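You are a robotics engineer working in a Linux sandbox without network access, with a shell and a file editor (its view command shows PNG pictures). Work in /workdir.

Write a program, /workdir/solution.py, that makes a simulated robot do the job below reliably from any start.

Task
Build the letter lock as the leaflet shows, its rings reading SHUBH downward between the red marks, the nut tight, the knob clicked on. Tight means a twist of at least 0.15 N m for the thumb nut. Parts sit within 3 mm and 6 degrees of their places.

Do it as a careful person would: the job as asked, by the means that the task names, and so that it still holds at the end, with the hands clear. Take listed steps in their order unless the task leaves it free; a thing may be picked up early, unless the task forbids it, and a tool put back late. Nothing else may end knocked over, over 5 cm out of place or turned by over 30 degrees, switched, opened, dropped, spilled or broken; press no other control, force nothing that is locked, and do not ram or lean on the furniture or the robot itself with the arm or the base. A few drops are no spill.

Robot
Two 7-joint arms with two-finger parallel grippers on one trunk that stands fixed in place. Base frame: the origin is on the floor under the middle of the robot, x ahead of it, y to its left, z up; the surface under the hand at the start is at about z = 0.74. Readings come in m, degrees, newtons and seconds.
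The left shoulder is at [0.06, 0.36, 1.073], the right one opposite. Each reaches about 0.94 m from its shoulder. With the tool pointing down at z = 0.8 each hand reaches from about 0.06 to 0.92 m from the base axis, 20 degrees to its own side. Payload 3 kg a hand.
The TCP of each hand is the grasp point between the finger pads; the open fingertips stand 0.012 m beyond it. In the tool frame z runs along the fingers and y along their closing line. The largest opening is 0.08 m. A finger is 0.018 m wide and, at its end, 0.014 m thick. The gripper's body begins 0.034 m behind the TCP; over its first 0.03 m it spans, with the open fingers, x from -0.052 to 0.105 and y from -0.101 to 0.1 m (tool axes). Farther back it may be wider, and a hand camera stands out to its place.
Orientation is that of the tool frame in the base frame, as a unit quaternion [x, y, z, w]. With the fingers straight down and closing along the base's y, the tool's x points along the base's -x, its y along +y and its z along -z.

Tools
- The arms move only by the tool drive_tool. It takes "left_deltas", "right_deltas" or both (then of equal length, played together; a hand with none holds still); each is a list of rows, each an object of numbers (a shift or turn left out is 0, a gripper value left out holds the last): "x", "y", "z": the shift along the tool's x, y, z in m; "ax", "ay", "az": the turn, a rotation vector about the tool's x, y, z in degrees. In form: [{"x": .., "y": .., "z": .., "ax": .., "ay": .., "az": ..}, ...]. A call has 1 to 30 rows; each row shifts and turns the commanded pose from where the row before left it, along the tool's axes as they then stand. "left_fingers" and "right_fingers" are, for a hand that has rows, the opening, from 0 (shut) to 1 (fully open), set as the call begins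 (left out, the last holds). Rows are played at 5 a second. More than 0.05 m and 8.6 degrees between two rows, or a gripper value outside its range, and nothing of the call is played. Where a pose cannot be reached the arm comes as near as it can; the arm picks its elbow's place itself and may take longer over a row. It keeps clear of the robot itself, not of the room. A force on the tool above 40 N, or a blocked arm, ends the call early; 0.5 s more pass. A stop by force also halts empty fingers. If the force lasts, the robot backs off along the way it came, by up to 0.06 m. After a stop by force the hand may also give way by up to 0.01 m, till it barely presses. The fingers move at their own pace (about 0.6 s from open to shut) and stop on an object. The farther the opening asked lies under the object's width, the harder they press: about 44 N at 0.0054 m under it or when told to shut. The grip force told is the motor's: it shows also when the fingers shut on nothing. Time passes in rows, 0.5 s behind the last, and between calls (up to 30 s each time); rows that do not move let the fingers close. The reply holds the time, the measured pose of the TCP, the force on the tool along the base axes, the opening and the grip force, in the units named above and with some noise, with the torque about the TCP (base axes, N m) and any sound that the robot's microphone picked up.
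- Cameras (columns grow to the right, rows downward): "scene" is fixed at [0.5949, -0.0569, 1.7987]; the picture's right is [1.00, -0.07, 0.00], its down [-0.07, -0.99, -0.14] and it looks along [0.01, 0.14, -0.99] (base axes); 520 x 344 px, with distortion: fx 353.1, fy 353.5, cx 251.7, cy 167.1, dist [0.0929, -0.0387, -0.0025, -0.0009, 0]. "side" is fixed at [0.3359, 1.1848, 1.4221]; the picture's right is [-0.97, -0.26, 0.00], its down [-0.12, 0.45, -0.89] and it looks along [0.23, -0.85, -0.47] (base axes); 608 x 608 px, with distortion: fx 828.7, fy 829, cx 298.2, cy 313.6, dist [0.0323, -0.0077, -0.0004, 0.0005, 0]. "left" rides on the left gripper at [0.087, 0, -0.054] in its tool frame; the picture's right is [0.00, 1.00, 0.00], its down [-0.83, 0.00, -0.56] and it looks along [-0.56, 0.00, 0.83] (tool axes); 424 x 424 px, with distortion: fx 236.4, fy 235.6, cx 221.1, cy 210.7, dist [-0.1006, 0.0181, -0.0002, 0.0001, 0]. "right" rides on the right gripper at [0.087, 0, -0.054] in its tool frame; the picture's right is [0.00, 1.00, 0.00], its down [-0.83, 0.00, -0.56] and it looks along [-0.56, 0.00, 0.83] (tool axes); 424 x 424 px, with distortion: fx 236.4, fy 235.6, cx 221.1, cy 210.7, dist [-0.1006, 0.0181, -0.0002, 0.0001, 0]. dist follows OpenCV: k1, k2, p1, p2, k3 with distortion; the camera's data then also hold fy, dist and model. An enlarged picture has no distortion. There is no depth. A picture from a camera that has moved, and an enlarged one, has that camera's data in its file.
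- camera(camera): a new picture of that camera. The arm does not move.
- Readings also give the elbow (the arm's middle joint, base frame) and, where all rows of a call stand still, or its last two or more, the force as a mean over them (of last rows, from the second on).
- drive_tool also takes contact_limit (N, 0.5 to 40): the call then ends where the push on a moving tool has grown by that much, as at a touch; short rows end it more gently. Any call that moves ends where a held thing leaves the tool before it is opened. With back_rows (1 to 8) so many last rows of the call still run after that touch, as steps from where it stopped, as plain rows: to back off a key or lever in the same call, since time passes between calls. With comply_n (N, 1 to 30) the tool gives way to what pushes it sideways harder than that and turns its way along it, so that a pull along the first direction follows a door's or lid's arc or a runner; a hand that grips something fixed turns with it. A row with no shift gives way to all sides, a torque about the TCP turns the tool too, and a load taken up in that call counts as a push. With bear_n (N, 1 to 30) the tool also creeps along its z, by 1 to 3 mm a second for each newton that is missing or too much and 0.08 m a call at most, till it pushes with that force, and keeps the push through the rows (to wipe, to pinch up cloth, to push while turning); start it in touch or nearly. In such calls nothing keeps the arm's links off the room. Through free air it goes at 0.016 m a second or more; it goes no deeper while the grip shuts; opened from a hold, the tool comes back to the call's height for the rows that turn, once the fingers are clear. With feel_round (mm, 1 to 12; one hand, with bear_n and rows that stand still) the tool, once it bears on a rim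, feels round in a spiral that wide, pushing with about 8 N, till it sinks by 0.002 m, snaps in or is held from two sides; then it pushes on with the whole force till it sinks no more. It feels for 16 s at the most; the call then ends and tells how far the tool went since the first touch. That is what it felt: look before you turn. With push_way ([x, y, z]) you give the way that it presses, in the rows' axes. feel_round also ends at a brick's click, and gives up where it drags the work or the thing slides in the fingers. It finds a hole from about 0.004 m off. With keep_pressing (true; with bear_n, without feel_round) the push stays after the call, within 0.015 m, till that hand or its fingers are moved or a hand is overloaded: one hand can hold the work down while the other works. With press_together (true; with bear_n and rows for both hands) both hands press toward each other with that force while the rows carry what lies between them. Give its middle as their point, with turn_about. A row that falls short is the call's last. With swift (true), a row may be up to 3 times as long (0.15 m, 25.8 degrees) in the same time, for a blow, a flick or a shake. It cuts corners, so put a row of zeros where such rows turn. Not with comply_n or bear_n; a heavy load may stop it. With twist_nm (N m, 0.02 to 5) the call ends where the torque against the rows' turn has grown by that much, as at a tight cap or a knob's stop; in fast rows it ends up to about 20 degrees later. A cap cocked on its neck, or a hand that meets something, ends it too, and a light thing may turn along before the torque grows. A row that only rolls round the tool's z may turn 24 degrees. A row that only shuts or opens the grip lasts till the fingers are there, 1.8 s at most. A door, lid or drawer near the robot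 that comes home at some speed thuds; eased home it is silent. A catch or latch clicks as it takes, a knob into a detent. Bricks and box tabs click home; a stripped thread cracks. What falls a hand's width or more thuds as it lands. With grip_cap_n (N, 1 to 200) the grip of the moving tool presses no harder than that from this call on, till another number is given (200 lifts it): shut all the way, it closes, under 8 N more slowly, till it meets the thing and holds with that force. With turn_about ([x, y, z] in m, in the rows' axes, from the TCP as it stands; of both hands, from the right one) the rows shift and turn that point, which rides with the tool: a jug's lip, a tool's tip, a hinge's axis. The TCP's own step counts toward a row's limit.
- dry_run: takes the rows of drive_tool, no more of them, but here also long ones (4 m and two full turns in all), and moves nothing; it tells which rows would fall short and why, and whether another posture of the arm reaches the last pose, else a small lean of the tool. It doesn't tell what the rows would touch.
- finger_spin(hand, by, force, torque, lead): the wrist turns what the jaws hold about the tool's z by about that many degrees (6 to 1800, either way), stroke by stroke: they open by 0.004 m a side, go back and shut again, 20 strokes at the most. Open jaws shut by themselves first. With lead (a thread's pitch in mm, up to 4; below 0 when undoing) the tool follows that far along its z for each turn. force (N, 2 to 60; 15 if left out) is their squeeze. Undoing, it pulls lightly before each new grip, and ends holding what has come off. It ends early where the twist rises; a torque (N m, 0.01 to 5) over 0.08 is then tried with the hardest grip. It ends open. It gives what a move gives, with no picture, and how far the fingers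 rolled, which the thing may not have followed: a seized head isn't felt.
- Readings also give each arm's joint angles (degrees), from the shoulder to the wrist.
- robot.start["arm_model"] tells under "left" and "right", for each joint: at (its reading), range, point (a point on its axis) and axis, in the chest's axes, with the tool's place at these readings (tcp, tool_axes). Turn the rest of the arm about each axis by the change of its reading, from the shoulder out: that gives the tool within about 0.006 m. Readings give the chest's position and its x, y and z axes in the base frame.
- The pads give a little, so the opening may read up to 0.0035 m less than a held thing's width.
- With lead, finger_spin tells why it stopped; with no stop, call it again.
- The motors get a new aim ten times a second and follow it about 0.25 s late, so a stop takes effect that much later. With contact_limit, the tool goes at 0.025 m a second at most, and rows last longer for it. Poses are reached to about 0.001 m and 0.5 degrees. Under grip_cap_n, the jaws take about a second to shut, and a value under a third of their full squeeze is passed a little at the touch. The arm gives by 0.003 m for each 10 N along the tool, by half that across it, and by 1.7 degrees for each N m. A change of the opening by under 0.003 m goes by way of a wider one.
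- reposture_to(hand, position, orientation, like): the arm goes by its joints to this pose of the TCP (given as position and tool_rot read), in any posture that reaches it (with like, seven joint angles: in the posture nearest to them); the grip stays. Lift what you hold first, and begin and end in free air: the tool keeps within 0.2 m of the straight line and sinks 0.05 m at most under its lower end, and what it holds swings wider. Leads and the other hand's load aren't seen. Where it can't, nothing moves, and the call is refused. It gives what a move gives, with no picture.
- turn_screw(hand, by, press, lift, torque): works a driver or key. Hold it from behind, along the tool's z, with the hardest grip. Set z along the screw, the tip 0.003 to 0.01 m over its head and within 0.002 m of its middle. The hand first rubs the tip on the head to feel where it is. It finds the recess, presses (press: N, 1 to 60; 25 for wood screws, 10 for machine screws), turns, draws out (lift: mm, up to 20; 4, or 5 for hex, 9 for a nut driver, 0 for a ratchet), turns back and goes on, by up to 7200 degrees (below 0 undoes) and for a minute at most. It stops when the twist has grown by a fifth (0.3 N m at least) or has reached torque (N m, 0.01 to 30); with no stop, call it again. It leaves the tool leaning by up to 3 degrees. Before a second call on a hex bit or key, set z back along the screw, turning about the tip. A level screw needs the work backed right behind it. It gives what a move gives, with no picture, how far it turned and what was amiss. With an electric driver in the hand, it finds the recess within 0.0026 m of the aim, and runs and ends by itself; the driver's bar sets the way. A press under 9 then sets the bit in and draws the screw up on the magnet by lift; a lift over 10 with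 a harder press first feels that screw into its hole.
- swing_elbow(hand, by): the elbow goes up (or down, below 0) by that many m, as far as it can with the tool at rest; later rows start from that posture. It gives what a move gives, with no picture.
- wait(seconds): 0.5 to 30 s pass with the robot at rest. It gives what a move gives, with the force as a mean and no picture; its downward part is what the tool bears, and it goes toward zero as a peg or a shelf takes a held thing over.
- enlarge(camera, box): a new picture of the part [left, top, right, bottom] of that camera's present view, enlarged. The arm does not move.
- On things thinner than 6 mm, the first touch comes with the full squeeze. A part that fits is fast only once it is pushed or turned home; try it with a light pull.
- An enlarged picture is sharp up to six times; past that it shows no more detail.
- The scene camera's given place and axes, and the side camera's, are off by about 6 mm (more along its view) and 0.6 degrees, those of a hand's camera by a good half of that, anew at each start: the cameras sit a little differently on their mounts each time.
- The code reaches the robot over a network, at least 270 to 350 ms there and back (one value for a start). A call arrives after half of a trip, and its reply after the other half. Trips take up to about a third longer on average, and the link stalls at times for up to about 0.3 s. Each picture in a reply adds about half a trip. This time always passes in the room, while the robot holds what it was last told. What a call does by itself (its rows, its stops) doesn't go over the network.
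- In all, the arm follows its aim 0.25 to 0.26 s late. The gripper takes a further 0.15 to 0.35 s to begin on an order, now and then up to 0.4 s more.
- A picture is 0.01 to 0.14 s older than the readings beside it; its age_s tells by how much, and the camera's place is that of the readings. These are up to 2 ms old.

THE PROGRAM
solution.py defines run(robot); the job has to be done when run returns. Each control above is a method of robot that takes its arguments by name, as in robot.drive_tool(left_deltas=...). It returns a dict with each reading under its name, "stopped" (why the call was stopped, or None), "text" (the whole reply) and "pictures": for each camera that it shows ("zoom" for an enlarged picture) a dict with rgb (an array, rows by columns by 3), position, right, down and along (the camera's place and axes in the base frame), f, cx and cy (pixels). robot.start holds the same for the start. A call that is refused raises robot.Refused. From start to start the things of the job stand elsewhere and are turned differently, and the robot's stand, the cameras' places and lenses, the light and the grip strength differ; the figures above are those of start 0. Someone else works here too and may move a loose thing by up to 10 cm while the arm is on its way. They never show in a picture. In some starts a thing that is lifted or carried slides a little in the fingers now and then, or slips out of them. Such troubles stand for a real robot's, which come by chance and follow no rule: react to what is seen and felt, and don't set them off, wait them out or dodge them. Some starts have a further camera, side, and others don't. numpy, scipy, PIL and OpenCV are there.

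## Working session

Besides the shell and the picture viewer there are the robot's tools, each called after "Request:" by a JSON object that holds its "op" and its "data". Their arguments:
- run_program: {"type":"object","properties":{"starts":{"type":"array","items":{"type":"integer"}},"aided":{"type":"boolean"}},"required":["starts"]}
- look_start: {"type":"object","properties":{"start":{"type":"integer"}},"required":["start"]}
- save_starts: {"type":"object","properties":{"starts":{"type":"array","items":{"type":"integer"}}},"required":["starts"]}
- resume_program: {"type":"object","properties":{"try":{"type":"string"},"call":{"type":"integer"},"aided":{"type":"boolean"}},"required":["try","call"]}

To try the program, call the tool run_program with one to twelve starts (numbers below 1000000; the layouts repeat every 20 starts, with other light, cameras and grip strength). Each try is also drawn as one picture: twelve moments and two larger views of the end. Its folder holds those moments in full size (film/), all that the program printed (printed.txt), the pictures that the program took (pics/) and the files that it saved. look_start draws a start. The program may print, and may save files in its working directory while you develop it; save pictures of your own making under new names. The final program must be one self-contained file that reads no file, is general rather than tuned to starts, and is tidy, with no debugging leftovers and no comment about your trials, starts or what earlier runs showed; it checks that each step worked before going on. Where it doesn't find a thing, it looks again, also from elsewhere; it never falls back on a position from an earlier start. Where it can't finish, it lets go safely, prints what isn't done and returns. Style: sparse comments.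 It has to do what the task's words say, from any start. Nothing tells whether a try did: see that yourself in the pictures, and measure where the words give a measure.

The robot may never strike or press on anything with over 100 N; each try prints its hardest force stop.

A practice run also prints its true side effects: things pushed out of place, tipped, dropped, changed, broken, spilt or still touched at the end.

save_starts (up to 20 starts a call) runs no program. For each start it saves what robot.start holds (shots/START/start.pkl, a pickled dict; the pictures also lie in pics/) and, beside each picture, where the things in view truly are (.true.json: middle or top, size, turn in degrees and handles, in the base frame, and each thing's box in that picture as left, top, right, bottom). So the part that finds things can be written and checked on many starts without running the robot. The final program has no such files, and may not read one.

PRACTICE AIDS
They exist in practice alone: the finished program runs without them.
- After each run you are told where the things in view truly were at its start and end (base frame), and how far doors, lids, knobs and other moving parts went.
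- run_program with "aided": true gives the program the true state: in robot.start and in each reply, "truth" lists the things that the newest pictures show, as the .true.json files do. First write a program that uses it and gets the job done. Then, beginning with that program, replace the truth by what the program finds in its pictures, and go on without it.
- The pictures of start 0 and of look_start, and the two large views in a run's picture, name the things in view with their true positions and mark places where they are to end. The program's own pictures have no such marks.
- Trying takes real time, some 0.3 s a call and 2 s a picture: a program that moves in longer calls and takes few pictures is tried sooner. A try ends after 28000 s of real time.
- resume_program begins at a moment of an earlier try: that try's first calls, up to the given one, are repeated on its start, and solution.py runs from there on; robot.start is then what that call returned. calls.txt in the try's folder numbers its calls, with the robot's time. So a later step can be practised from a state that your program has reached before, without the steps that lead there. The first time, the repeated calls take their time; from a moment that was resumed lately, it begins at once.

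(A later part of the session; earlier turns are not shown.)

```bash
cd /workdir; cat src/bb_parts.py src/c_arm.py
```

```text
SLIDE = [(4, 0, 0, 0, 0, 0), (0, 4, 0, 0, 0, 0)]
RISE = [(0, 0, 1, 0, 0, 0)]
SPIN = [(0, 0, 0, 0, 0, 3)]
LOOSE = SLIDE + [(0, 0, 4, 0, 0, 0), (0, 0, 0, 6, 0, 0), (0, 0, 0, 0, 6, 0)] + SPIN
DISC = Turned((0, 0), (23.7, 0), (23.7, 8, 1), (0, 8))
# Metal of each part, with the radius and height (mm) of a circle on which it shows.
FACES = {"plate": ("brass", 18, 8), "ring": ("brass", 16, 10), "hub": ("steel", 7, 12), "bar": ("steel", 1.5, 96),
         "spacer": ("copper", 9, 8), "nut": ("brass", 10, 15), "knob": ("brass", 4, 24)}
# The edge support that a part has in plain view.
PLAIN_SUPPORT = {"base": 0.5, "plate": 0.72, "ring": 0.72, "hub": 0.85, "bar": 0.55, "spacer": 0.82, "nut": 0.55,
                 "knob": 0.72}
STANDS = {"base": 0.006, "plate": 0.0085, "bar": 0.0048}
# The letters round a ring, anticlockwise from above, as strokes in mm.
LETTERS = {
    "U": [(-2.5, 8), (-2.5, 3.5), (-1.8, 2.1), (0, 1.7), (1.8, 2.1), (2.5, 3.5), (2.5, 8)],
    "D": [(-2.5, 1.7), (-2.5, 7.9), (0.3, 7.9), (2.2, 6.9), (2.9, 4.8), (2.2, 2.7), (0.3, 1.7), (-2.5, 1.7)],
    "B": [(-2.5, 4.9), (1.2, 4.9), (2.4, 5.7), (2.4, 7.1), (1.2, 7.9), (-2.5, 7.9), (-2.5, 1.7), (1.4, 1.7),
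          (2.8, 2.5), (2.8, 4), (1.2, 4.9)],
    "L": [(-1.9, 8), (-1.9, 1.7), (2.5, 1.7)],
    "S": [(2.3, 6.9), (1.5, 7.8), (0, 8), (-1.7, 7.7), (-2.3, 6.6), (-1.6, 5.4), (1.7, 4.3), (2.5, 3.1), (1.8, 1.9),
          (0, 1.6), (-1.8, 1.9), (-2.5, 3)],
    "A": [(-2.8, 1.5), (0, 8), (2.8, 1.5), (2, 3.5), (-2, 3.5)],
    "H": [(-2.5, 8), (-2.5, 1.6), (-2.5, 4.9), (2.5, 4.9), (2.5, 8), (2.5, 1.6)],
    "K": [(-2.6, 8), (-2.6, 1.6), (-2.6, 4), (2.4, 8), (-0.7, 5.3), (2.7, 1.6)],
}


class Part:
    def __init__(self, kind, frame, support=0.0):
        self.kind, self.frame, self.support, self.shape = kind, frame, support, SHAPES[kind]
        self.whole, self.doubted = 1.0, False
        self.spin = SPIN if isinstance(self.shape, Plate) else []
        self.size = 0.043 if self.spin else max(self.shape.radius, self.shape.height / 2)

    @property
    def middle(self):
        return apply(self.frame, [0.018 if self.spin else 0, 0, self.shape.height / 2])

    @property
    def cloud(self):
        return apply(self.frame, self.shape.cloud)

    @property
    def bottom(self):
        return self.cloud[:, 2].min()

    @property
    def tilt(self):
        return angle_between(self.frame[:3, 2], UP)

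    @property
    def clarity(self):
        return self.support / PLAIN_SUPPORT[self.kind]

    def overlaps(self, other):
        return (np.linalg.norm(self.cloud[:, :2] - other.middle[:2], axis=1).min() < 0.6 * other.shape.radius
                or gap(self.middle, other.middle) < 0.7 * (self.shape.radius + other.shape.radius))

    def turned_over(self):
        return Part(self.kind, self.frame @ pose(self.shape.height * UP, turn("x", 180)), self.support)

    def fitted(self, pictures, freedom, reach=0.0, hidden=None):
        return Part(self.kind, *fit_shape(pictures, self.shape, self.frame, freedom, reach, hidden))

    def spun_to_fit(self, picture):
        frames = [self.frame @ pose(axes=turn("z", angle)) for angle in range(0, 360, 4)] if self.spin else [self.frame]
        return Part(self.kind, max(frames, key=lambda frame: edge_support(picture, self.shape, frame)))

    def evidence(self, pictures, likelihood=1.0):
        """How much of the pictures this pose explains, less the edges that it predicts in vain."""
        scores = np.concatenate([edge_scores(picture, self.shape, self.frame) for picture in pictures])
        return np.sum(likelihood * scores - PLAIN_SUPPORT[self.kind] / 3)

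    def all_round_clarity(self, picture):
        """The clarity of the edges in the direction in which it is least; seams and grain have only one."""
        edges = visible_edges(picture, self.shape, self.frame)
        if len(edges) < 12:
            return 0.0
        weights = np.exp(2 * doubled(picture.trace(self.frame, edges)[1]) @ circle(1, 0, 8)[:, :2].T)
        supports = edge_scores(picture, self.shape, self.frame) @ weights / weights.sum(axis=0)
        return supports.min() / PLAIN_SUPPORT[self.kind]

    def stands_out(self, pictures, demand):
        return (self.clarity > 0.58 * demand and sum(shows_body(picture, self) for picture in pictures) > 1
                and np.mean([self.all_round_clarity(picture) for picture in pictures]) > 0.42 * demand)


def purpleness(rgb):
    """About 0.5 for brass, 1 for steel, copper and wood and 1.6 for the mat, in warm and in cold light."""
    r, g, b = np.moveaxis(np.asarray(rgb, float) + 1, -1, 0)
    return r * b / g ** 2


def is_mat(rgb):
    return (purpleness(rgb) > 1.28) & (rgb[..., 2] > 0.72 * rgb[..., 1]) & (rgb[..., 0] > 1.25 * rgb[..., 1])


def is_metal(rgb, metal):
    purple, pale = purpleness(rgb), (rgb[..., 2] + 1.0) / (rgb[..., 0] + 1.0)
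    glare = (rgb[..., 0] > 200) & (rgb[..., 1] > 175)
    return glare | {"brass": purple < 0.8, "steel": (0.8 < purple) & (purple < 1.25) & (pale > 0.6),
                    "copper": (0.75 < purple) & (purple < 1.5) & (pale < 0.55)}[metal]


def shows_face(picture, part):
    metal, radius, height = FACES[part.kind]
    return is_metal(picture.colour(apply(part.frame, circle(radius, height, 24) * MM)), metal)


def shows_body(picture, part):
    pixels = picture.project(part.cloud)
    rgb = picture.sample(picture.rgb, pixels[None])[0]
    paper = is_metal(rgb, "steel") & (part.kind == "ring")
    mirrors_mat = part.kind == "bar" and part.tilt < 20
    return mirrors_mat or np.mean((is_metal(rgb, FACES[part.kind][0]) | paper) & picture.shows(pixels)) > 0.3


def likely_spots(picture, kind, z, axes=np.eye(3)):
    """Parts of this kind, resting at height z, where their edges stand out in the picture; best first."""
    shape, blocks = DISC if kind == "plate" else SHAPES[kind], 6 if kind == "bar" and axes[2, 2] > 0.9 else 4
    size = picture.rgb.shape[0] / blocks
    reach, middle, found = int(size / 2) + 3, axes @ (shape.height / 2 * UP), []
    z = z + middle[2] - (shape.cloud @ axes[2]).min()
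    for block in np.ndindex(blocks, blocks):
        pixel = (np.array(block) + 0.5) * size
        frame = pose(picture.ground(pixel, z) - middle, axes)
        scores = picture.match(*picture.trace(frame, lit_edges(shape, frame, picture.eye)), reach)
        peaks = (scores > 0.25) & (scores == cv2.dilate(scores, np.ones((15, 15), np.uint8)))
        found += [(scores[y, x], pixel + [x - reach, y - reach]) for y, x in np.argwhere(peaks)]
    return [Part(kind, pose(picture.ground(pixel, z) - middle, axes), score)
            for score, pixel in sorted(found, key=lambda spot: -spot[0])[:80]]


def find_upright(picture, kinds, levels, allowed):
    """The parts of these kinds that stand in the picture at one of the levels, in allowed places."""
    found = []
    for kind in kinds:
        height, fitted = FACES[kind][2] * MM, []
        for level in (levels[0] + STANDS.get(kind, 0), levels[1]):
            tried = []
            for part in likely_spots(picture, kind, level):
                if (len(tried) >= 12 or any(gap(part.middle, other.middle) < 0.008 for other in tried)
                        or not allowed(part) or any(other.overlaps(part) for other in found)
                        or not (kind == "bar" or shows_face(picture, part))):
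                    continue
                tried.append(part)
                part = part.spun_to_fit(picture).fitted([picture], SLIDE + RISE + part.spin, 0.003)
                face = picture.ground(picture.project(part.frame[:3, 3] + height * UP), level + height)
                if part.support > 0.42 and shows_face(picture, part):
                    fitted.append(Part(kind, pose([*face[:2], level], part.frame[:3, :3]), part.support))
        found += distinct(fitted)
    for part in found:
        part.whole = picture.shows(picture.project(part.cloud)).mean()
    return [part for part in found if part.whole > 0.6]


def distinct(parts):
    kept = []
    for part in sorted(parts, key=lambda part: -part.support * part.whole * part.size ** 0.25):
        if not any(other.overlaps(part) for other in kept):
            kept.append(part)
    return kept


def attitudes(kind):
    """The ways in which a part may come to rest, as far as they look different from above."""
    tilts = {"bar": (0, 65, 90, 115), "plate": (0, 20), "ring": (0, 22, 45, 68, 90), "spacer": (0, 25, 55, 90)}
    size = max(SHAPES[kind].radius, SHAPES[kind].height / 2)
    return [turn("z", heading) @ turn("y", tilt) for tilt in tilts.get(kind, (0, 25, 55, 90, 120, 155, 180))
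            for heading in np.linspace(0, 360, 1 + int(1000 * size * np.sin(np.radians(tilt))), endpoint=False)]


def find_fallen(picture, kind, levels, allowed):
    """For each place where a part of this kind may lie in any attitude, the poses that it may have."""
    spots = [part for level in levels for axes in attitudes(kind)
             for part in likely_spots(picture, kind, level, axes)[:12]]
    places, near = [], 0.025 if kind == "bar" else 0.011
    for part in sorted(spots, key=lambda part: -part.support):
        place = next((place for place in places if gap(place[0].middle, part.middle) < near), [])
        alike = any(angle_between(part.frame[:3, 2], other.frame[:3, 2]) < 20 for other in place)
        if len(place) < 8 and not alike and (place or len(places) < 10) and allowed(part) and shows_body(picture, part):
            places += [] if place else [place]
            place.append(part)
    return [[part.spun_to_fit(picture).fitted([picture], LOOSE, 0.002) for part in place] for place in places]


def settle(above, aslant, guesses, likelihood):
    """The likely pose that agrees best with a picture from above and some from aslant."""
    def best(parts, pictures):
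        return max(parts, key=lambda part: part.evidence(pictures, likelihood(part)))

    def slid(part, way, reach, pictures):
        steps = np.arange(-reach, reach, 0.002)
        return best((Part(part.kind, shifted(part.frame, step * way)) for step in steps), pictures)

    fitted, pictures = [], [above, *aslant]
    for part in guesses + [guess.turned_over() for guess in guesses if guess.kind in ("bar", "nut", "knob")]:
        part = slid(part, unit(above.eye - part.middle), 0.036, aslant).fitted(pictures, LOOSE, 0.003)
        if part.kind == "bar":
            part = slid(part, part.frame[:3, 2], 0.03, pictures)
        fitted.append(part.fitted(pictures, LOOSE))
    part = best(fitted, pictures)
    if not part.spin:
        part.frame[:3, :3] = turn("z", bearing(part.frame[:3, 2])) @ turn("y", part.tilt)
    return part


def letter_band():
    """The letters as they lie round a ring: two columns a degree from the middle of the first, six rows a mm."""
    band = np.zeros((240, 2880), np.uint8)
    for slot, strokes in enumerate(LETTERS.values()):
        corners = np.array(strokes) * [8 * np.degrees(1 / 22), -24] + [180 + 360 * slot, 240]
        cv2.polylines(band, [np.round(corners).astype(np.int32)], False, 255, 31)
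    band = cv2.resize(band, (720, 60), interpolation=cv2.INTER_AREA).astype(np.float32)
    return np.roll(cv2.GaussianBlur(band, (0, 0), 1.2), -45, axis=1)


def read_ring(picture, frame):
    """How well the letters read (up to 1), and the angle round the ring's z from its x to the first of them."""
    facing = bearing(apply(np.linalg.inv(frame), picture.eye))
    angles = np.radians(facing + np.arange(-140, 141) / 2)
    band = np.tile(letter_band()[8:54], 2)[:, :720 + len(angles) - 1]
    scores = []
    for lift in (-0.35, -0.05, 0.25, 0.55, 0.85):
        points = np.stack([np.c_[22.25 * np.cos(angles), 22.25 * np.sin(angles), np.full(len(angles), height + lift)]
                           for height in (59.5 - np.arange(8, 54)) / 6])
        seen = picture.sample(picture.rgb, picture.project(apply(frame, points * MM))).mean(axis=2) + 1
        paper = cv2.blur(cv2.dilate(seen, np.ones((1, 41), np.uint8)), (41, 9))
        scores.append(cv2.matchTemplate(band, (1 - seen / paper).astype(np.float32), cv2.TM_CCOEFF_NORMED)[0])
    scores = np.max(scores, axis=0)
    best = scores.argmax()
    note("read", scores[best], scores[best] - np.roll(scores, -best)[30:-30].max())  #D
    unique = scores[best] > np.roll(scores, -best)[30:-30].max() + 0.07
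    return scores[best] * unique, facing - (best + 140) / 2


def orientation(picture, part, letter):
    """How a part that lies flat is turned within its outline: over or not, and a ring with its x to the letter."""
    over = pose(part.shape.height * UP, turn("x", 180))
    if part.kind == "ring":
        score, first, change = max(((*read_ring(picture, part.frame @ change), change) for change in (np.eye(4), over)),
                                   key=lambda reading: reading[0])
        return change @ pose(axes=turn("z", first + 45 * list(LETTERS).index(letter))) if score > 0.62 else None
    if part.kind == "plate":
        mark, blank = (picture.colour(apply(part.frame, (circle(0.6, 8, 8) + [0, y, 0]) * MM)) + 1 for y in (-19, 19))
        note("mark", mark[0] / mark[1], blank[0] / blank[1])  #D
        return np.eye(4) if mark[0] / mark[1] > 1.15 * blank[0] / blank[1] else over
    if part.kind == "spacer":
        upright, reverse = (way.fitted([picture], SLIDE + RISE).evidence([picture])
                            for way in (part, part.turned_over()))
        note("side", upright, reverse)  #D
        return np.eye(4) if upright > reverse else over
    return np.eye(4)


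class Chain:
    """One arm's kinematics, for many poses at once."""

    def __init__(self, start, side):
        model = start["arm_model"][side]
        chest = pose(start["chest position"], np.array(start["chest axes"]).T)
        self.zero = np.array(model["at"])
        self.low, self.high = np.array(model["range"]).T
        self.points = apply(chest, np.array(model["point"]))
        self.axes = unit(np.array(model["axis"]) @ chest[:3, :3].T)
        self.tool = chest @ pose(model["tcp"], Rotation.from_matrix(np.array(model["tool_axes"]).T).as_matrix())

    def forward(self, joints):
        frames, points, axes = np.tile(np.eye(4), (len(joints), 1, 1)), [], []
        for point, axis, angles in zip(self.points, self.axes, (joints - self.zero).T):
            points.append(frames[:, :3, :3] @ point + frames[:, :3, 3])
            axes.append(frames[:, :3, :3] @ axis)
            link = np.tile(np.eye(4), (len(joints), 1, 1))
            link[:, :3, :3] = rotation(np.outer(angles, axis))
            link[:, :3, 3] = point - link[:, :3, :3] @ point
            frames = frames @ link
        return frames @ self.tool, np.stack(points, axis=1), np.stack(axes, axis=1)

    def inverse(self, goals):
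        """Elbow-up joint angles for the goals, and their strain: under 1 is well within reach."""
        goals = np.array(goals)
        joints = np.tile([0.0, 30, 0, 100, 0, 50, 0], (len(goals), 1))
        frames, points, axes = self.forward(joints)
        swing = bearing((goals[:, :3, 3] - self.points[0]).T) - bearing((frames[:, :3, 3] - self.points[0]).T)
        roll = bearing(goals[:, :3, 1].T) - bearing(frames[:, :3, 1].T) - swing
        middle = (self.low[6] + self.high[6]) / 2
        joints[:, 0] = wrap(swing * np.sign(axes[:, 0, 2]))
        joints[:, 6] = wrap(roll * np.sign(axes[:, 6, 2]) - middle) + middle
        low = np.maximum(self.low, [-180, -180, 0, 30, -180, 0, -360])
        high = np.minimum(self.high, [180, 180, 0, 180, 180, 180, 360])
        for _ in range(25):
            frames, points, axes = self.forward(joints)
            twist = np.radians(rotation_vector(goals[:, :3, :3] @ frames[:, :3, :3].transpose(0, 2, 1)))
            error = np.c_[goals[:, :3, 3] - frames[:, :3, 3], 0.3 * twist]
            jacobian = np.concatenate([np.cross(axes, frames[:, None, :3, 3] - points), 0.3 * axes], axis=2)
            jacobian[:, 2] = 0
            normal = jacobian @ jacobian.transpose(0, 2, 1) + 1e-4 * np.eye(7)
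            step = np.degrees(np.linalg.solve(normal, jacobian @ error[..., None]))[..., 0]
            joints = np.clip(joints + step / np.maximum(1, np.abs(step).max(axis=1, keepdims=True) / 20), low, high)
        to_limit = np.minimum(joints - self.low, self.high - joints).min(axis=1)
        strain = np.max([(80 - joints[:, 3]) / 35, (40 - joints[:, 5]) / 22, (25 - to_limit) / 18,
                         3 * np.linalg.norm(error, axis=1) / MM], axis=0)
        return joints, np.maximum(strain, 0)


class Arm:
    CAMERA = pose([0.087, 0, -0.054], turn("y", -34.3) @ turn("z", 90))
    CORNERS = box_corners(hand_boxes(MAX_OPENING))

    def __init__(self, robot, side, bench):
        self.robot, self.side, self.bench = robot, side, bench
        self.chain = Chain(robot.start, side)
        self.lens = robot.start["pictures"][side]
        self.mounting = np.eye(4)
        self.reply = robot.start
        self.aim = self.pose
        self.home = pose([0.42, 0.46 if side == "left" else -0.46, 1.05], tool_axes(0, 0))
        self.held, self.grip, self.trim = None, None, np.zeros(3)

    def call(self, tool, **arguments):
        try:
            self.reply = getattr(self.robot, tool)(**arguments)
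        except self.robot.Refused as refusal:
            self.reply = self.robot.wait(seconds=0.5)
            self.aim = self.pose
            raise OutOfReach(f"{tool} was refused: {refusal}") from refusal
        return self.reply["stopped"]

    def reading(self, name):
        return np.array(self.reply[f"{self.side}_{name}"])

    @property
    def pose(self):
        return pose(self.reading("position"), Rotation.from_quat(self.reading("tool_rot")).as_matrix())

    @property
    def opening(self):
        return float(self.reading("opening"))

    @property
    def lost(self):
        """Whether what the hand held is gone."""
        return bool(self.held) and (self.opening < 0.006 or "left the tool" in (self.reply.get("stopped") or ""))

    @property
    def camera(self):
        return self.CAMERA @ self.mounting

    def follow(self, frames, opening=None, rest=0, step=0.04, swing=7.5, **options):
        """Drives the tool through the frames and returns why it was stopped, if it was."""
        path = [self.aim]
        for frame in frames:
            start = path[-1]
            shift, twist = frame[:3, 3] - start[:3, 3], rotation_vector(frame[:3, :3] @ start[:3, :3].T)
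            count = int(max(np.linalg.norm(shift) / step, np.linalg.norm(twist) / swing)) + 1
            path += [pose(start[:3, 3] + shift * share, rotation(twist * share) @ start[:3, :3])
                     for share in np.arange(1, count + 1) / count]
        path += path[-1:] * rest
        rows = []
        for start, end in zip(path, path[1:]):
            change = np.linalg.inv(start) @ end
            values = np.r_[change[:3, 3], rotation_vector(change[:3, :3])]
            rows.append(dict(zip(("x", "y", "z", "ax", "ay", "az"), values.round(6).tolist())))
        if opening is not None:
            options[f"{self.side}_fingers"] = float(np.clip(opening / MAX_OPENING, 0, 1))
        for first in range(0, len(rows), 30):
            if self.call("drive_tool", **{f"{self.side}_deltas": rows[first:first + 30]}, **options):
                self.aim = self.nearest_on(path[first:first + 31])
                break
        else:
            self.aim = path[-1]
        if self.off(self.aim) > 0.004:
            self.aim = self.pose
        return self.reply["stopped"]

    def off(self, frame):
        """How far the tool is from a frame, a degree counting as 4 mm."""
        miss = np.linalg.inv(frame) @ self.pose
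        return max(np.linalg.norm(miss[:3, 3]), 4 * MM * np.linalg.norm(rotation_vector(miss[:3, :3])))

    def nearest_on(self, path):
        """Where a stop has left the commanded pose: on the path, as far along as the tool got."""
        if np.allclose(path[0][:3, :3], path[-1][:3, :3], atol=1e-4):
            places = np.vstack([np.linspace(a[:3, 3], b[:3, 3], 50) for a, b in zip(path, path[1:])])
            return pose(places[np.linalg.norm(places - self.pose[:3, 3], axis=1).argmin()], path[0][:3, :3])
        return self.pose

    def move(self, frames, **options):
        stopped = self.follow(frames, **options)
        if stopped:
            raise Trouble(f"the {self.side} arm was stopped: {stopped}")

    def steer(self, tool, heights, step, limit, way=UP):
        """Goes from height to height over the tool frame, making up each time for the joints' error."""
        for height in heights:
            stopped = self.follow([shifted(tool, height * way + self.trim)], step=step, contact_limit=limit)
            if stopped and self.lost:
                raise Trouble(f"the {self.held.kind} slipped out of the fingers")
            error = (tool - self.pose)[:3, 3] + height * way
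            self.trim = np.clip(self.trim + 0.7 * (error - bool(stopped) * (error @ way) * way), -0.003, 0.003)
            if stopped:
                return False
            note("  steer", height / MM, (self.pose - tool)[:3, 3] / MM, self.reading("ft_force"), self.trim / MM, self.reading("joint angles").round())  #D
        return True

    def set_fingers(self, opening):
        self.move([], opening=opening, rest=6)

    def let_go(self):
        self.held = None
        if self.reading("gripper_force") > 5:
            self.set_fingers(self.opening + SPARE + 0.001)

    def swing(self, goal):
        """Goes by the joints through free air."""
        joints = self.chain.inverse([goal])[0][0]
        stopped = self.call("reposture_to", hand=self.side, position=goal[:3, 3].tolist(), like=joints.tolist(),
                            orientation=Rotation.from_matrix(goal[:3, :3]).as_quat().tolist())
        note("swing", self.side, joints.round(), self.reading("joint angles").round(), self.off(goal) / MM)  #D
        self.aim, self.trim = goal if self.off(goal) < 0.004 else self.pose, np.zeros(3)
        if stopped or self.off(goal) > 0.01:
            raise Trouble(f"the {self.side} arm did not swing to its place")

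    def raised(self, frame, floor):
        """The frame lifted till the hand and its load are above the floor."""
        lowest = apply(frame, np.vstack([self.CORNERS] + ([self.held.cloud] if self.held else [])))[:, 2].min()
        return shifted(frame, max(0.0, floor - lowest) * UP)

    def travel(self, goal, floor, opening=None):
        """Goes up, and along an easy way for the joints to the goal or the point over it that clears the floor."""
        start, goal, self.trim = self.raised(self.aim, floor), self.raised(goal, floor), np.zeros(3)
        if start[2, 3] > self.aim[2, 3] + 0.003:
            self.move([start], step=0.025)
        joints = self.reading("joint angles"), self.chain.inverse([goal])[0][0]
        shares = np.linspace(0, 1, int(np.abs(joints[1] - joints[0]).max() / 5) + 2)
        model = self.chain.forward(joints[0] + np.outer(shares, joints[1] - joints[0]))[0]
        ends = np.array([np.r_[(want[:3, 3] - got[:3, 3]) / MM, rotation_vector(want[:3, :3] @ got[:3, :3].T)]
                         for want, got in ((start, model[0]), (goal, model[-1]))])
        path = [self.raised(nudged(frame, [1 - share, share] @ ends), floor) for frame, share in zip(model, shares)]
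        self.move(path[1:], opening=opening, rest=1)
        if np.linalg.norm(self.aim - goal) > 1e-6:
            self.move([goal], rest=1)
        if self.off(goal) > 0.008:
            self.move([shifted(self.aim, 0.1 * UP)])
            self.swing(shifted(goal, 0.1 * UP))
            self.move([goal], rest=1)
        if self.off(goal) > 0.008:
            raise OutOfReach(f"the {self.side} arm did not get to its place")

    def look(self, place, half):
        """An enlarged picture of what lies within half of the place."""
        local = apply(np.linalg.inv(self.pose @ self.camera), place)
        flat = local[:2] / local[2] + max(half / local[2], 0.14) * np.array([[-1, -1], [1, 1], [-1, 1], [1, -1]])
        square = np.sum(flat ** 2, axis=1, keepdims=True)
        k1, k2 = self.lens["dist"][:2]
        pixels = self.lens["f"] * flat * (1 + k1 * square + k2 * square ** 2) + [self.lens["cx"], self.lens["cy"]]
        box = np.clip([pixels.min(axis=0), pixels.max(axis=0)], 0, np.array(self.lens["rgb"].shape[1::-1]) - 1)
        if np.min(box[1] - box[0]) < 20:
            raise OutOfReach("the place is out of the camera's view")
        reply = self.robot.enlarge(camera=self.side, box=[int(v) for v in box.ravel()])
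        return Picture(reply["pictures"]["zoom"], self.mounting, self.bench.columns)

    def viewpoint(self, place, distance, yaw, lean, rise=0.0):
        """The tool frame that shows the place rise degrees above the middle of the camera's view."""
        camera = pose(axes=tool_axes(yaw, lean)) @ self.camera
        sight = camera[:3, :3] @ turn("x", rise) @ UP
        return pose(place - distance * sight - camera[:3, 3], tool_axes(yaw, lean)), sight

    def best_viewpoint(self, place, distance, wanted=-UP, rise=0.0, yaws=range(-120, 121, 15)):
        views = [self.viewpoint(place, distance, yaw, lean, rise) for yaw in yaws for lean in range(-20, 41, 10)]
        frames, sights = (np.array(column) for column in zip(*views))
        strain, columns = self.chain.inverse(frames)[1], self.bench.columns
        hidden = np.array([screened(place + circle(0.015, 0, 8), place - distance * sight, columns).mean()
                           for sight in sights])
        cost = (angle_between(sights, wanted) + 0.05 * angle_between(frames[:, :3, 1], self.aim[:3, 1])
                + 10 * np.minimum(strain, 50) + 500 * (strain > 1) + 80 * hidden)
        return frames[cost.argmin()]
```

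```bash
cd /workdir; cat src/d_bench.py src/dd_plan.py
```

```text
def grid(half_x, half_y, z, step=0.006):
    return np.array([(x, y, z) for x in np.linspace(-half_x, half_x, int(2 * half_x / step) + 2)
                     for y in np.linspace(-half_y, half_y, int(2 * half_y / step) + 2)])


class Bench:
    """What is known of the mat and of the things on it."""
    NEST = grid(0.058, 0.04, Plate.height) + [0.018, 0, 0]
    HOLDERS = {"bar": grid(0.017, 0.017, 0.007), "plate": grid(0.04, 0.02, 0) + [0.018, 0, 0]}

    def __init__(self):
        self.mat_z = TABLE_Z + MAT_THICKNESS
        self.mat, self.mat_half = None, None
        self.base = None
        self.loose, self.built, self.missed, self.holders = [], [], [], {}

    @property
    def floor(self):
        return self.mat_z + CLEARANCE

    @property
    def levels(self):
        return [self.mat_z, self.mat_z - MAT_THICKNESS]

    @property
    def parts(self):
        return self.loose + self.built + [self.base]

    @property
    def columns(self):
        """The lock as it stands, for telling what it hides."""
        return np.array([(*part.frame[:2, 3], part.frame[2, 3] + part.shape.height, part.shape.radius)
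                         for part in self.built if part.kind != "hub"]).reshape(-1, 4)

    def levels_near(self, distance):
        """The heights at which a part may rest this far from the lock."""
        tops = [part.frame[2, 3] + part.shape.height for part in [self.base] + self.built[-1:]]
        return self.levels + (tops if distance < 0.09 else [])

    def find_mat(self, pictures):
        step, corner = 0.003, np.array([0.3, -0.75])
        places = np.dstack([*(np.indices((270, 500)) * step + corner[:, None, None]), np.full((270, 500), self.mat_z)])
        mask = np.zeros(places.shape[:2], np.uint8)
        for picture in pictures:
            pixels = picture.project(places)
            mask |= picture.shows(pixels) & is_mat(picture.sample(cv2.blur(picture.rgb, (5, 5)), pixels))
        _, labels, stats, _ = cv2.connectedComponentsWithStats(cv2.morphologyEx(mask, cv2.MORPH_OPEN, np.ones((5, 5))))
        if len(stats) < 2 or stats[1:, cv2.CC_STAT_AREA].max() * step ** 2 < 0.05:
            raise Trouble("the mat was not found")
        cells = np.argwhere(labels == 1 + stats[1:, cv2.CC_STAT_AREA].argmax()) * step + corner
        skew = (cv2.minAreaRect(cells.astype(np.float32))[2] + 45) % 90 - 45
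        axes = turn("z", skew)
        low, high = np.percentile(cells @ axes[:2, :2], [0.3, 99.7], axis=0)
        self.mat, self.mat_half = pose(axes @ np.r_[(low + high) / 2, 0], axes), (high - low) / 2 + MAT_RIM

    def inside_mat(self, points):
        return (self.mat_half - np.abs(apply(np.linalg.inv(self.mat), points)[..., :2])).min(axis=-1)

    def level(self, points):
        return np.where(self.inside_mat(points) > 0, *self.levels)

    def before_leaflet(self, points):
        """Distance from the plane in which the leaflet leans back behind the mat."""
        local = apply(np.linalg.inv(self.mat), points) - [self.mat_half[0] + 0.046, 0, self.levels[1]]
        return local @ [-np.cos(np.radians(30)), 0, np.sin(np.radians(30))]

    def supports(self, part):
        """Whether there is something to lie on where the part seems to be."""
        on_mat = part.bottom > np.mean(self.levels)
        on_lock = self.base and gap(part.middle, self.base.middle) < 0.075
        return (self.inside_mat(part.middle) * (1 if on_mat else -1) > -0.008 and self.before_leaflet(part.middle) > 0
                and (on_lock or part.bottom < self.mat_z + 0.02))

    def failures(self, part):
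        """How often the hand has failed to get a part that seemed to lie like this."""
        return sum(np.linalg.norm(other.middle - part.middle) < 0.004
                   and angle_between(other.frame[:3, 2], part.frame[:3, 2]) < 20 for other in self.missed)

    def likelihood(self, part):
        """How plausible a pose is (0 to 1): not sunk into the ground, seldom above it, and not yet tried in vain."""
        cloud = part.cloud
        height = (cloud[:, 2] - np.where(self.inside_mat(cloud) > MAT_RIM, *self.levels)).min()
        return np.interp(height / MM, [-4, -2, 2, 4], [0.4, 1, 1, 0.95]) * 0.92 ** self.failures(part)

    def allows(self, part):
        return self.supports(part) and not (self.base and gap(part.middle, self.base.middle) < 0.045)

    def knows(self, part):
        return any(other.kind.replace("base", "plate") == part.kind and not other.doubted and other.tilt < 3
                   and np.linalg.norm(other.middle - part.middle) < 0.005 for other in self.parts)

    def admits(self, part):
        return self.supports(part) and not self.knows(part)

    def update(self, pictures, kinds=FACES):
        """Takes over the parts that the pictures show and forgets those that they show to be gone."""
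        found = distinct([part for view in pictures for part in find_upright(view, kinds, self.levels, self.allows)])

        def gone(old):
            views = [view for view in pictures if view.shows(view.project(old.cloud), 8).all()]
            successors = [new.kind for new in found if new.overlaps(old)]
            if old.kind == "bar" and not old.doubted:  # It mirrors the mat and is easily missed.
                return "bar" in successors
            return successors or views and (old.doubted or not any(shows_face(view, old) for view in views))

        self.loose = found + [old for old in self.loose if not gone(old)]

    def put(self, part):
        """Adds a loose part in place of what it was mistaken for."""
        self.loose = [part] + [old for old in self.loose if np.linalg.norm(old.middle - part.middle) > 0.008
                               and not (old.doubted and old.overlaps(part) or old.kind == part.kind == "bar")]
        return part

    def obstacles(self, ignored):
        rim = grid(*self.mat_half, self.mat_z)
        rim = rim[np.isclose(np.abs(rim[:, :2]), self.mat_half).any(axis=1)]
        clouds = [part.cloud for part in self.parts if part is not ignored] + list(self.holders.values())
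        return np.vstack(clouds + [apply(self.mat, rim), apply(self.base.frame, self.NEST)])

    def clearance(self, tools, opening, ignored=None):
        """How far the hand keeps from everything at each tool frame; the fingertips may come close from above."""
        boxes, points = hand_boxes(opening), self.obstacles(ignored)
        points = points[np.linalg.norm(points - tools[0][:3, 3], axis=1) < 0.16]
        corners, tips, room = box_corners(boxes), np.arange(8 * len(boxes)) < 16, []
        for tool in tools:
            placed = apply(tool, corners)
            high = apply(np.linalg.inv(tool), points[points[:, 2] > placed[:, 2].min() - 0.0005])
            room.append(min(box_distance(boxes, high).min(initial=1), self.before_leaflet(placed).min(),
                            (placed[:, 2] - self.level(placed) + 0.02 * tips).min()))
        return np.array(room)

    def free_spots(self, part):
        """Places on the mat with room round them, the roomiest near the lock first."""
        points = self.obstacles(part)
        spots = apply(self.mat, grid(*(self.mat_half - 0.04), self.mat_z, 0.02))
        room = np.array([np.linalg.norm(points[:, :2] - spot[:2], axis=1).min() for spot in spots])
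        room -= np.linalg.norm(part.shape.cloud[:, :2], axis=1).max()
        merit = np.minimum(room, 0.045) - 0.1 * np.linalg.norm(spots - self.base.frame[:3, 3] + [0.1, 0, 0], axis=1)
        chosen = []
        for index in np.argsort(-merit):
            if room[index] > 0.015 and all(gap(spots[index], other) > 0.05 for other in chosen):
                chosen.append(spots[index])
        return chosen[:12]


class Grip:
    """Where the pads may take a part, in mm: its width there, the place on it and the room under the fingertips."""

    def __init__(self, width, height, room, along=0, yaws=range(-180, 180, 5)):
        self.width, self.room, self.yaws = width * MM, room * MM, yaws
        self.middle = np.array([along, 0, height]) * MM
        self.opening = self.width + SPARE

    def hold(self, part, yaw, lean):
        """The tool frame, in the part's own, that clears the ground as the part lies now and as it will stand."""
        axes, place = tool_axes(yaw, lean), self.middle
        tips = fingertips(self.opening) @ axes.T
        for up in [part.frame[2, :3], UP][:2 if abs(lean) <= MAX_DIRECT_LEAN else 1]:
            way = up - (up @ axes[:, 1]) * axes[:, 1]
            lack = (part.shape.cloud @ up).min() + self.room - ((tips + place) @ up).min()
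            place = place + max(lack, 0) * way / (way @ up)
        return pose(place, axes)

    def takes(self, part, hold):
        """Whether the pads cover their place and nothing else of the hand touches the part."""
        to_tool = np.linalg.inv(hold)
        boxes = np.vstack([hand_boxes(self.width + 0.001), hand_boxes(self.opening)[:2]])
        return (np.abs(apply(to_tool, self.middle)).max() < 0.011
                and box_distance(boxes, apply(to_tool, part.shape.cloud)).min() > 0)


LEANS = (0, 15, 30, 40)
MAX_DIRECT_LEAN = 100
# A part's first grip is the one with which it is mounted.
GRIPS = {"hub": [Grip(22, 6.5, 3), Grip(32, 0.7, 1.2)], "ring": [Grip(44, 5.2, 1.6)], "spacer": [Grip(26, 4, 1.4)],
         "bar": [Grip(13, 67, 1.5)], "plate": [Grip(28, 4, 1.2, 34, (-180, 0)), Grip(48, 4, 1.2)],
         "nut": [Grip(30.4, 6, 3.2)], "knob": [Grip(17, 7, 3)]}
MEETING_PLACE = np.array([0.5, 0.0, 1.0])


class Plan:
    """One way to take a part: the arm, the grip and the tool's frame on the part, and where it will go."""

    def __init__(self, arm, part, grip, hold, cost, goal=None):
        self.arm, self.part, self.grip, self.hold, self.cost, self.goal = arm, part, grip, hold, cost, goal

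    @property
    def tool(self):
        return self.part.frame @ self.hold

    @property
    def lean(self):
        return round(np.degrees(np.arctan2(self.hold[2, 0], -self.hold[2, 2])))


class Planner:
    def __init__(self, bench, arms):
        self.bench, self.arms, self.failed = bench, arms, []

    def costs(self, tools, opening, ignored=None):
        """How awkward each tool frame is for each arm."""
        tools = np.array(tools)
        room = self.bench.clearance(tools, opening, ignored)
        cost = np.where(room > 0.0025, 150 * np.maximum(0.012 - room, 0), np.inf)
        for tool in self.failed:
            near = np.linalg.norm(tools[:, :3, 3] - tool[:3, 3], axis=1) < 0.012
            cost += 4 * near * (tools[:, :3, 1] @ tool[:3, 1]) ** 6
        costs, free = np.tile(cost, (2, 1)), np.isfinite(cost)
        for arm, row in zip(self.arms, costs if free.any() else []):
            raised = [arm.raised(tool, self.bench.floor) for tool in tools[free]]
            strain = np.maximum(arm.chain.inverse(tools[free])[1], arm.chain.inverse(raised)[1])
            row[free] += np.where(strain < 1.6, 2 * strain + 3 * strain ** 3, np.inf)
            row += 3 * gap(tools[0, :3, 3], arm.chain.points[0])
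        return costs

    def direct(self, part, step, ignored=None):
        """The easiest way to carry an upright part to its seat with one grip, if there is one."""
        grip, seat = GRIPS[part.kind][0], self.bench.base.frame @ step.seat
        yaws, shape = np.array(grip.yaws), (2, len(step.leans), len(grip.yaws))
        holds = np.array([grip.hold(part, yaw, lean) for lean in step.leans for yaw in yaws])
        pick, place = (self.costs(frame @ holds, grip.opening, ignored or part).reshape(shape)
                       for frame in (part.frame, seat))
        spin = wrap(yaws[None] - yaws[:, None])
        if step.letter or part.spin:
            extra = np.where(spin == 0, 0, np.inf if part.spin else 8 + 0.02 * np.abs(spin))
        else:
            extra = 0.002 * np.abs(wrap(spin + bearing(seat[:3, 0]) - bearing(part.frame[:3, 0])))
        total = pick[..., None] + place[..., None, :] + extra
        if not np.isfinite(total.min()):
            return None
        arm, lean, start, end = np.unravel_index(total.argmin(), total.shape)
        return Plan(self.arms[arm], part, grip, holds[lean * len(yaws) + start], total.min(),
                    seat @ pose(axes=turn("z", spin[start, end])))

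    def picks(self, part):
        """All the ways to take the part as it lies, the easiest first."""
        plans = []
        for rank, grip in enumerate(GRIPS[part.kind]):
            ways = [(yaw, lean) for yaw in grip.yaws if yaw % 10 == 0 for lean in range(-180, 180, 5)]
            ups = np.array([part.frame[2, :3] @ tool_axes(*way) for way in ways])
            holds = [grip.hold(part, *way) for way, up in zip(ways, ups) if up[2] < -0.6 and abs(up[1]) < 0.45]
            holds = [hold for hold in holds if grip.takes(part, hold)]
            for arm, costs in zip(self.arms, self.costs(part.frame @ holds, grip.opening, part) if holds else []):
                plans += [Plan(arm, part, grip, hold, cost + rank + 10 * abs((part.frame @ hold)[2, 1]))
                          for hold, cost in zip(holds, costs) if np.isfinite(cost)]
        return sorted(plans, key=lambda plan: plan.cost)

    def spots(self, part, step):
        """Free places on the mat, those first from which the part can go straight to its seat."""
        axes = (self.bench.base.frame @ step.seat)[:3, :3]
        spots = [pose(spot, axes) for spot in self.bench.free_spots(part)]
        good = (spot for spot in spots if self.direct(Part(part.kind, spot), step, part))
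        return list(itertools.islice(good, 4)) or spots

    def rest(self, plan, spots):
        """The easiest frame in which to leave the part on one of the spots: upright, or so nearly that it settles."""
        part, best = plan.part, (np.inf, None)
        tips = (0,) if part.kind == "bar" or part.spin else (0, -9, 9, -18, 18)
        ways = [(spin, tip) for spin in ((0, -20, 20) if part.spin else range(-180, 180, 20)) for tip in tips]
        attitude = [turn("z", spin) @ rotation(tip * plan.hold[:3, 1]) for spin, tip in ways]
        extra = [0.3 * abs(tip) + 0.05 * abs(spin) * bool(part.spin) for spin, tip in ways]
        for spot in spots if abs(plan.lean) <= MAX_DIRECT_LEAN else []:
            goals = np.array([spot @ pose(-(part.shape.cloud @ axes[2]).min() * UP, axes) for axes in attitude])
            costs = self.costs(goals @ plan.hold, plan.grip.opening, part)[self.arms.index(plan.arm)] + extra
            if costs.min() < best[0]:
                best = costs.min(), goals[costs.argmin()]
        return best[1]

    def handovers(self, plan):
        """Ways for the other hand to take the part from its top: plans whose goals are where the hands meet."""
        taker, upright = self.arms[1 - self.arms.index(plan.arm)], Part(plan.part.kind, np.eye(4))
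        giver = apply(plan.hold, box_points(hand_boxes(plan.grip.opening)[:8]))
        side = np.sign(taker.home[1, 3])
        meetings = np.array([pose(MEETING_PLACE, turn("z", 90 * side + heading) @ turn("y", tilt) @ turn("z", spin))
                             for heading in (-25, 0, 25) for tilt in (50, 70, 90, 110) for spin in range(0, 360, 15)])

        def effort(arm, hold):
            joints, strain = arm.chain.inverse(meetings @ hold)
            return strain + 0.01 * np.abs(joints[:, 5] - 85)

        giving = np.where(side * (meetings @ plan.hold)[:, 1, 2] > 0.5, effort(plan.arm, plan.hold), np.inf)
        best = {}
        for grip in GRIPS[upright.kind]:
            for yaw, lean in itertools.product((yaw for yaw in grip.yaws if yaw % 10 == 0), (0, 20)):
                hold = grip.hold(upright, yaw, lean)
                boxes = np.vstack([hand_boxes(grip.opening), hand_boxes(grip.width)[:2]])
                room = box_distance(boxes, apply(np.linalg.inv(hold), giver)).min()
                if room > 0.003 and grip.takes(upright, hold):
                    costs = giving + effort(taker, hold) + 0.005 * lean + 80 * max(0.006 - room, 0)
                    for group, index in enumerate(costs.reshape(-1, 24).argmin(axis=1) + np.arange(0, len(costs), 24)):
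                        if costs[index] < (best[group].cost if group in best else 2):
                            best[group] = Plan(taker, plan.part, grip, hold, costs[index], meetings[index])
        return sorted(best.values(), key=lambda option: option.cost)

    def relay(self, part, spots):
        """A plan that takes the part so that it can be left upright on one of the spots, and the handovers it needs."""
        picks = {}
        for plan in self.picks(part):
            picks.setdefault((plan.arm, plan.grip, plan.lean), plan)
        for plan in sorted(picks.values(), key=lambda plan: plan.cost + 0.05 * abs(plan.lean)):
            if self.rest(plan, spots) is not None:
                return plan, []
        for plan in sorted(picks.values(), key=lambda plan: plan.cost - 0.05 * abs(plan.lean)):
            options = self.handovers(plan)[:6] if abs(plan.lean) > MAX_DIRECT_LEAN else []
            options = [option for option in options if self.rest(option, spots) is not None]
            if options:
                return plan, options
        raise Trouble(f"the {part.kind} cannot be reached")
```

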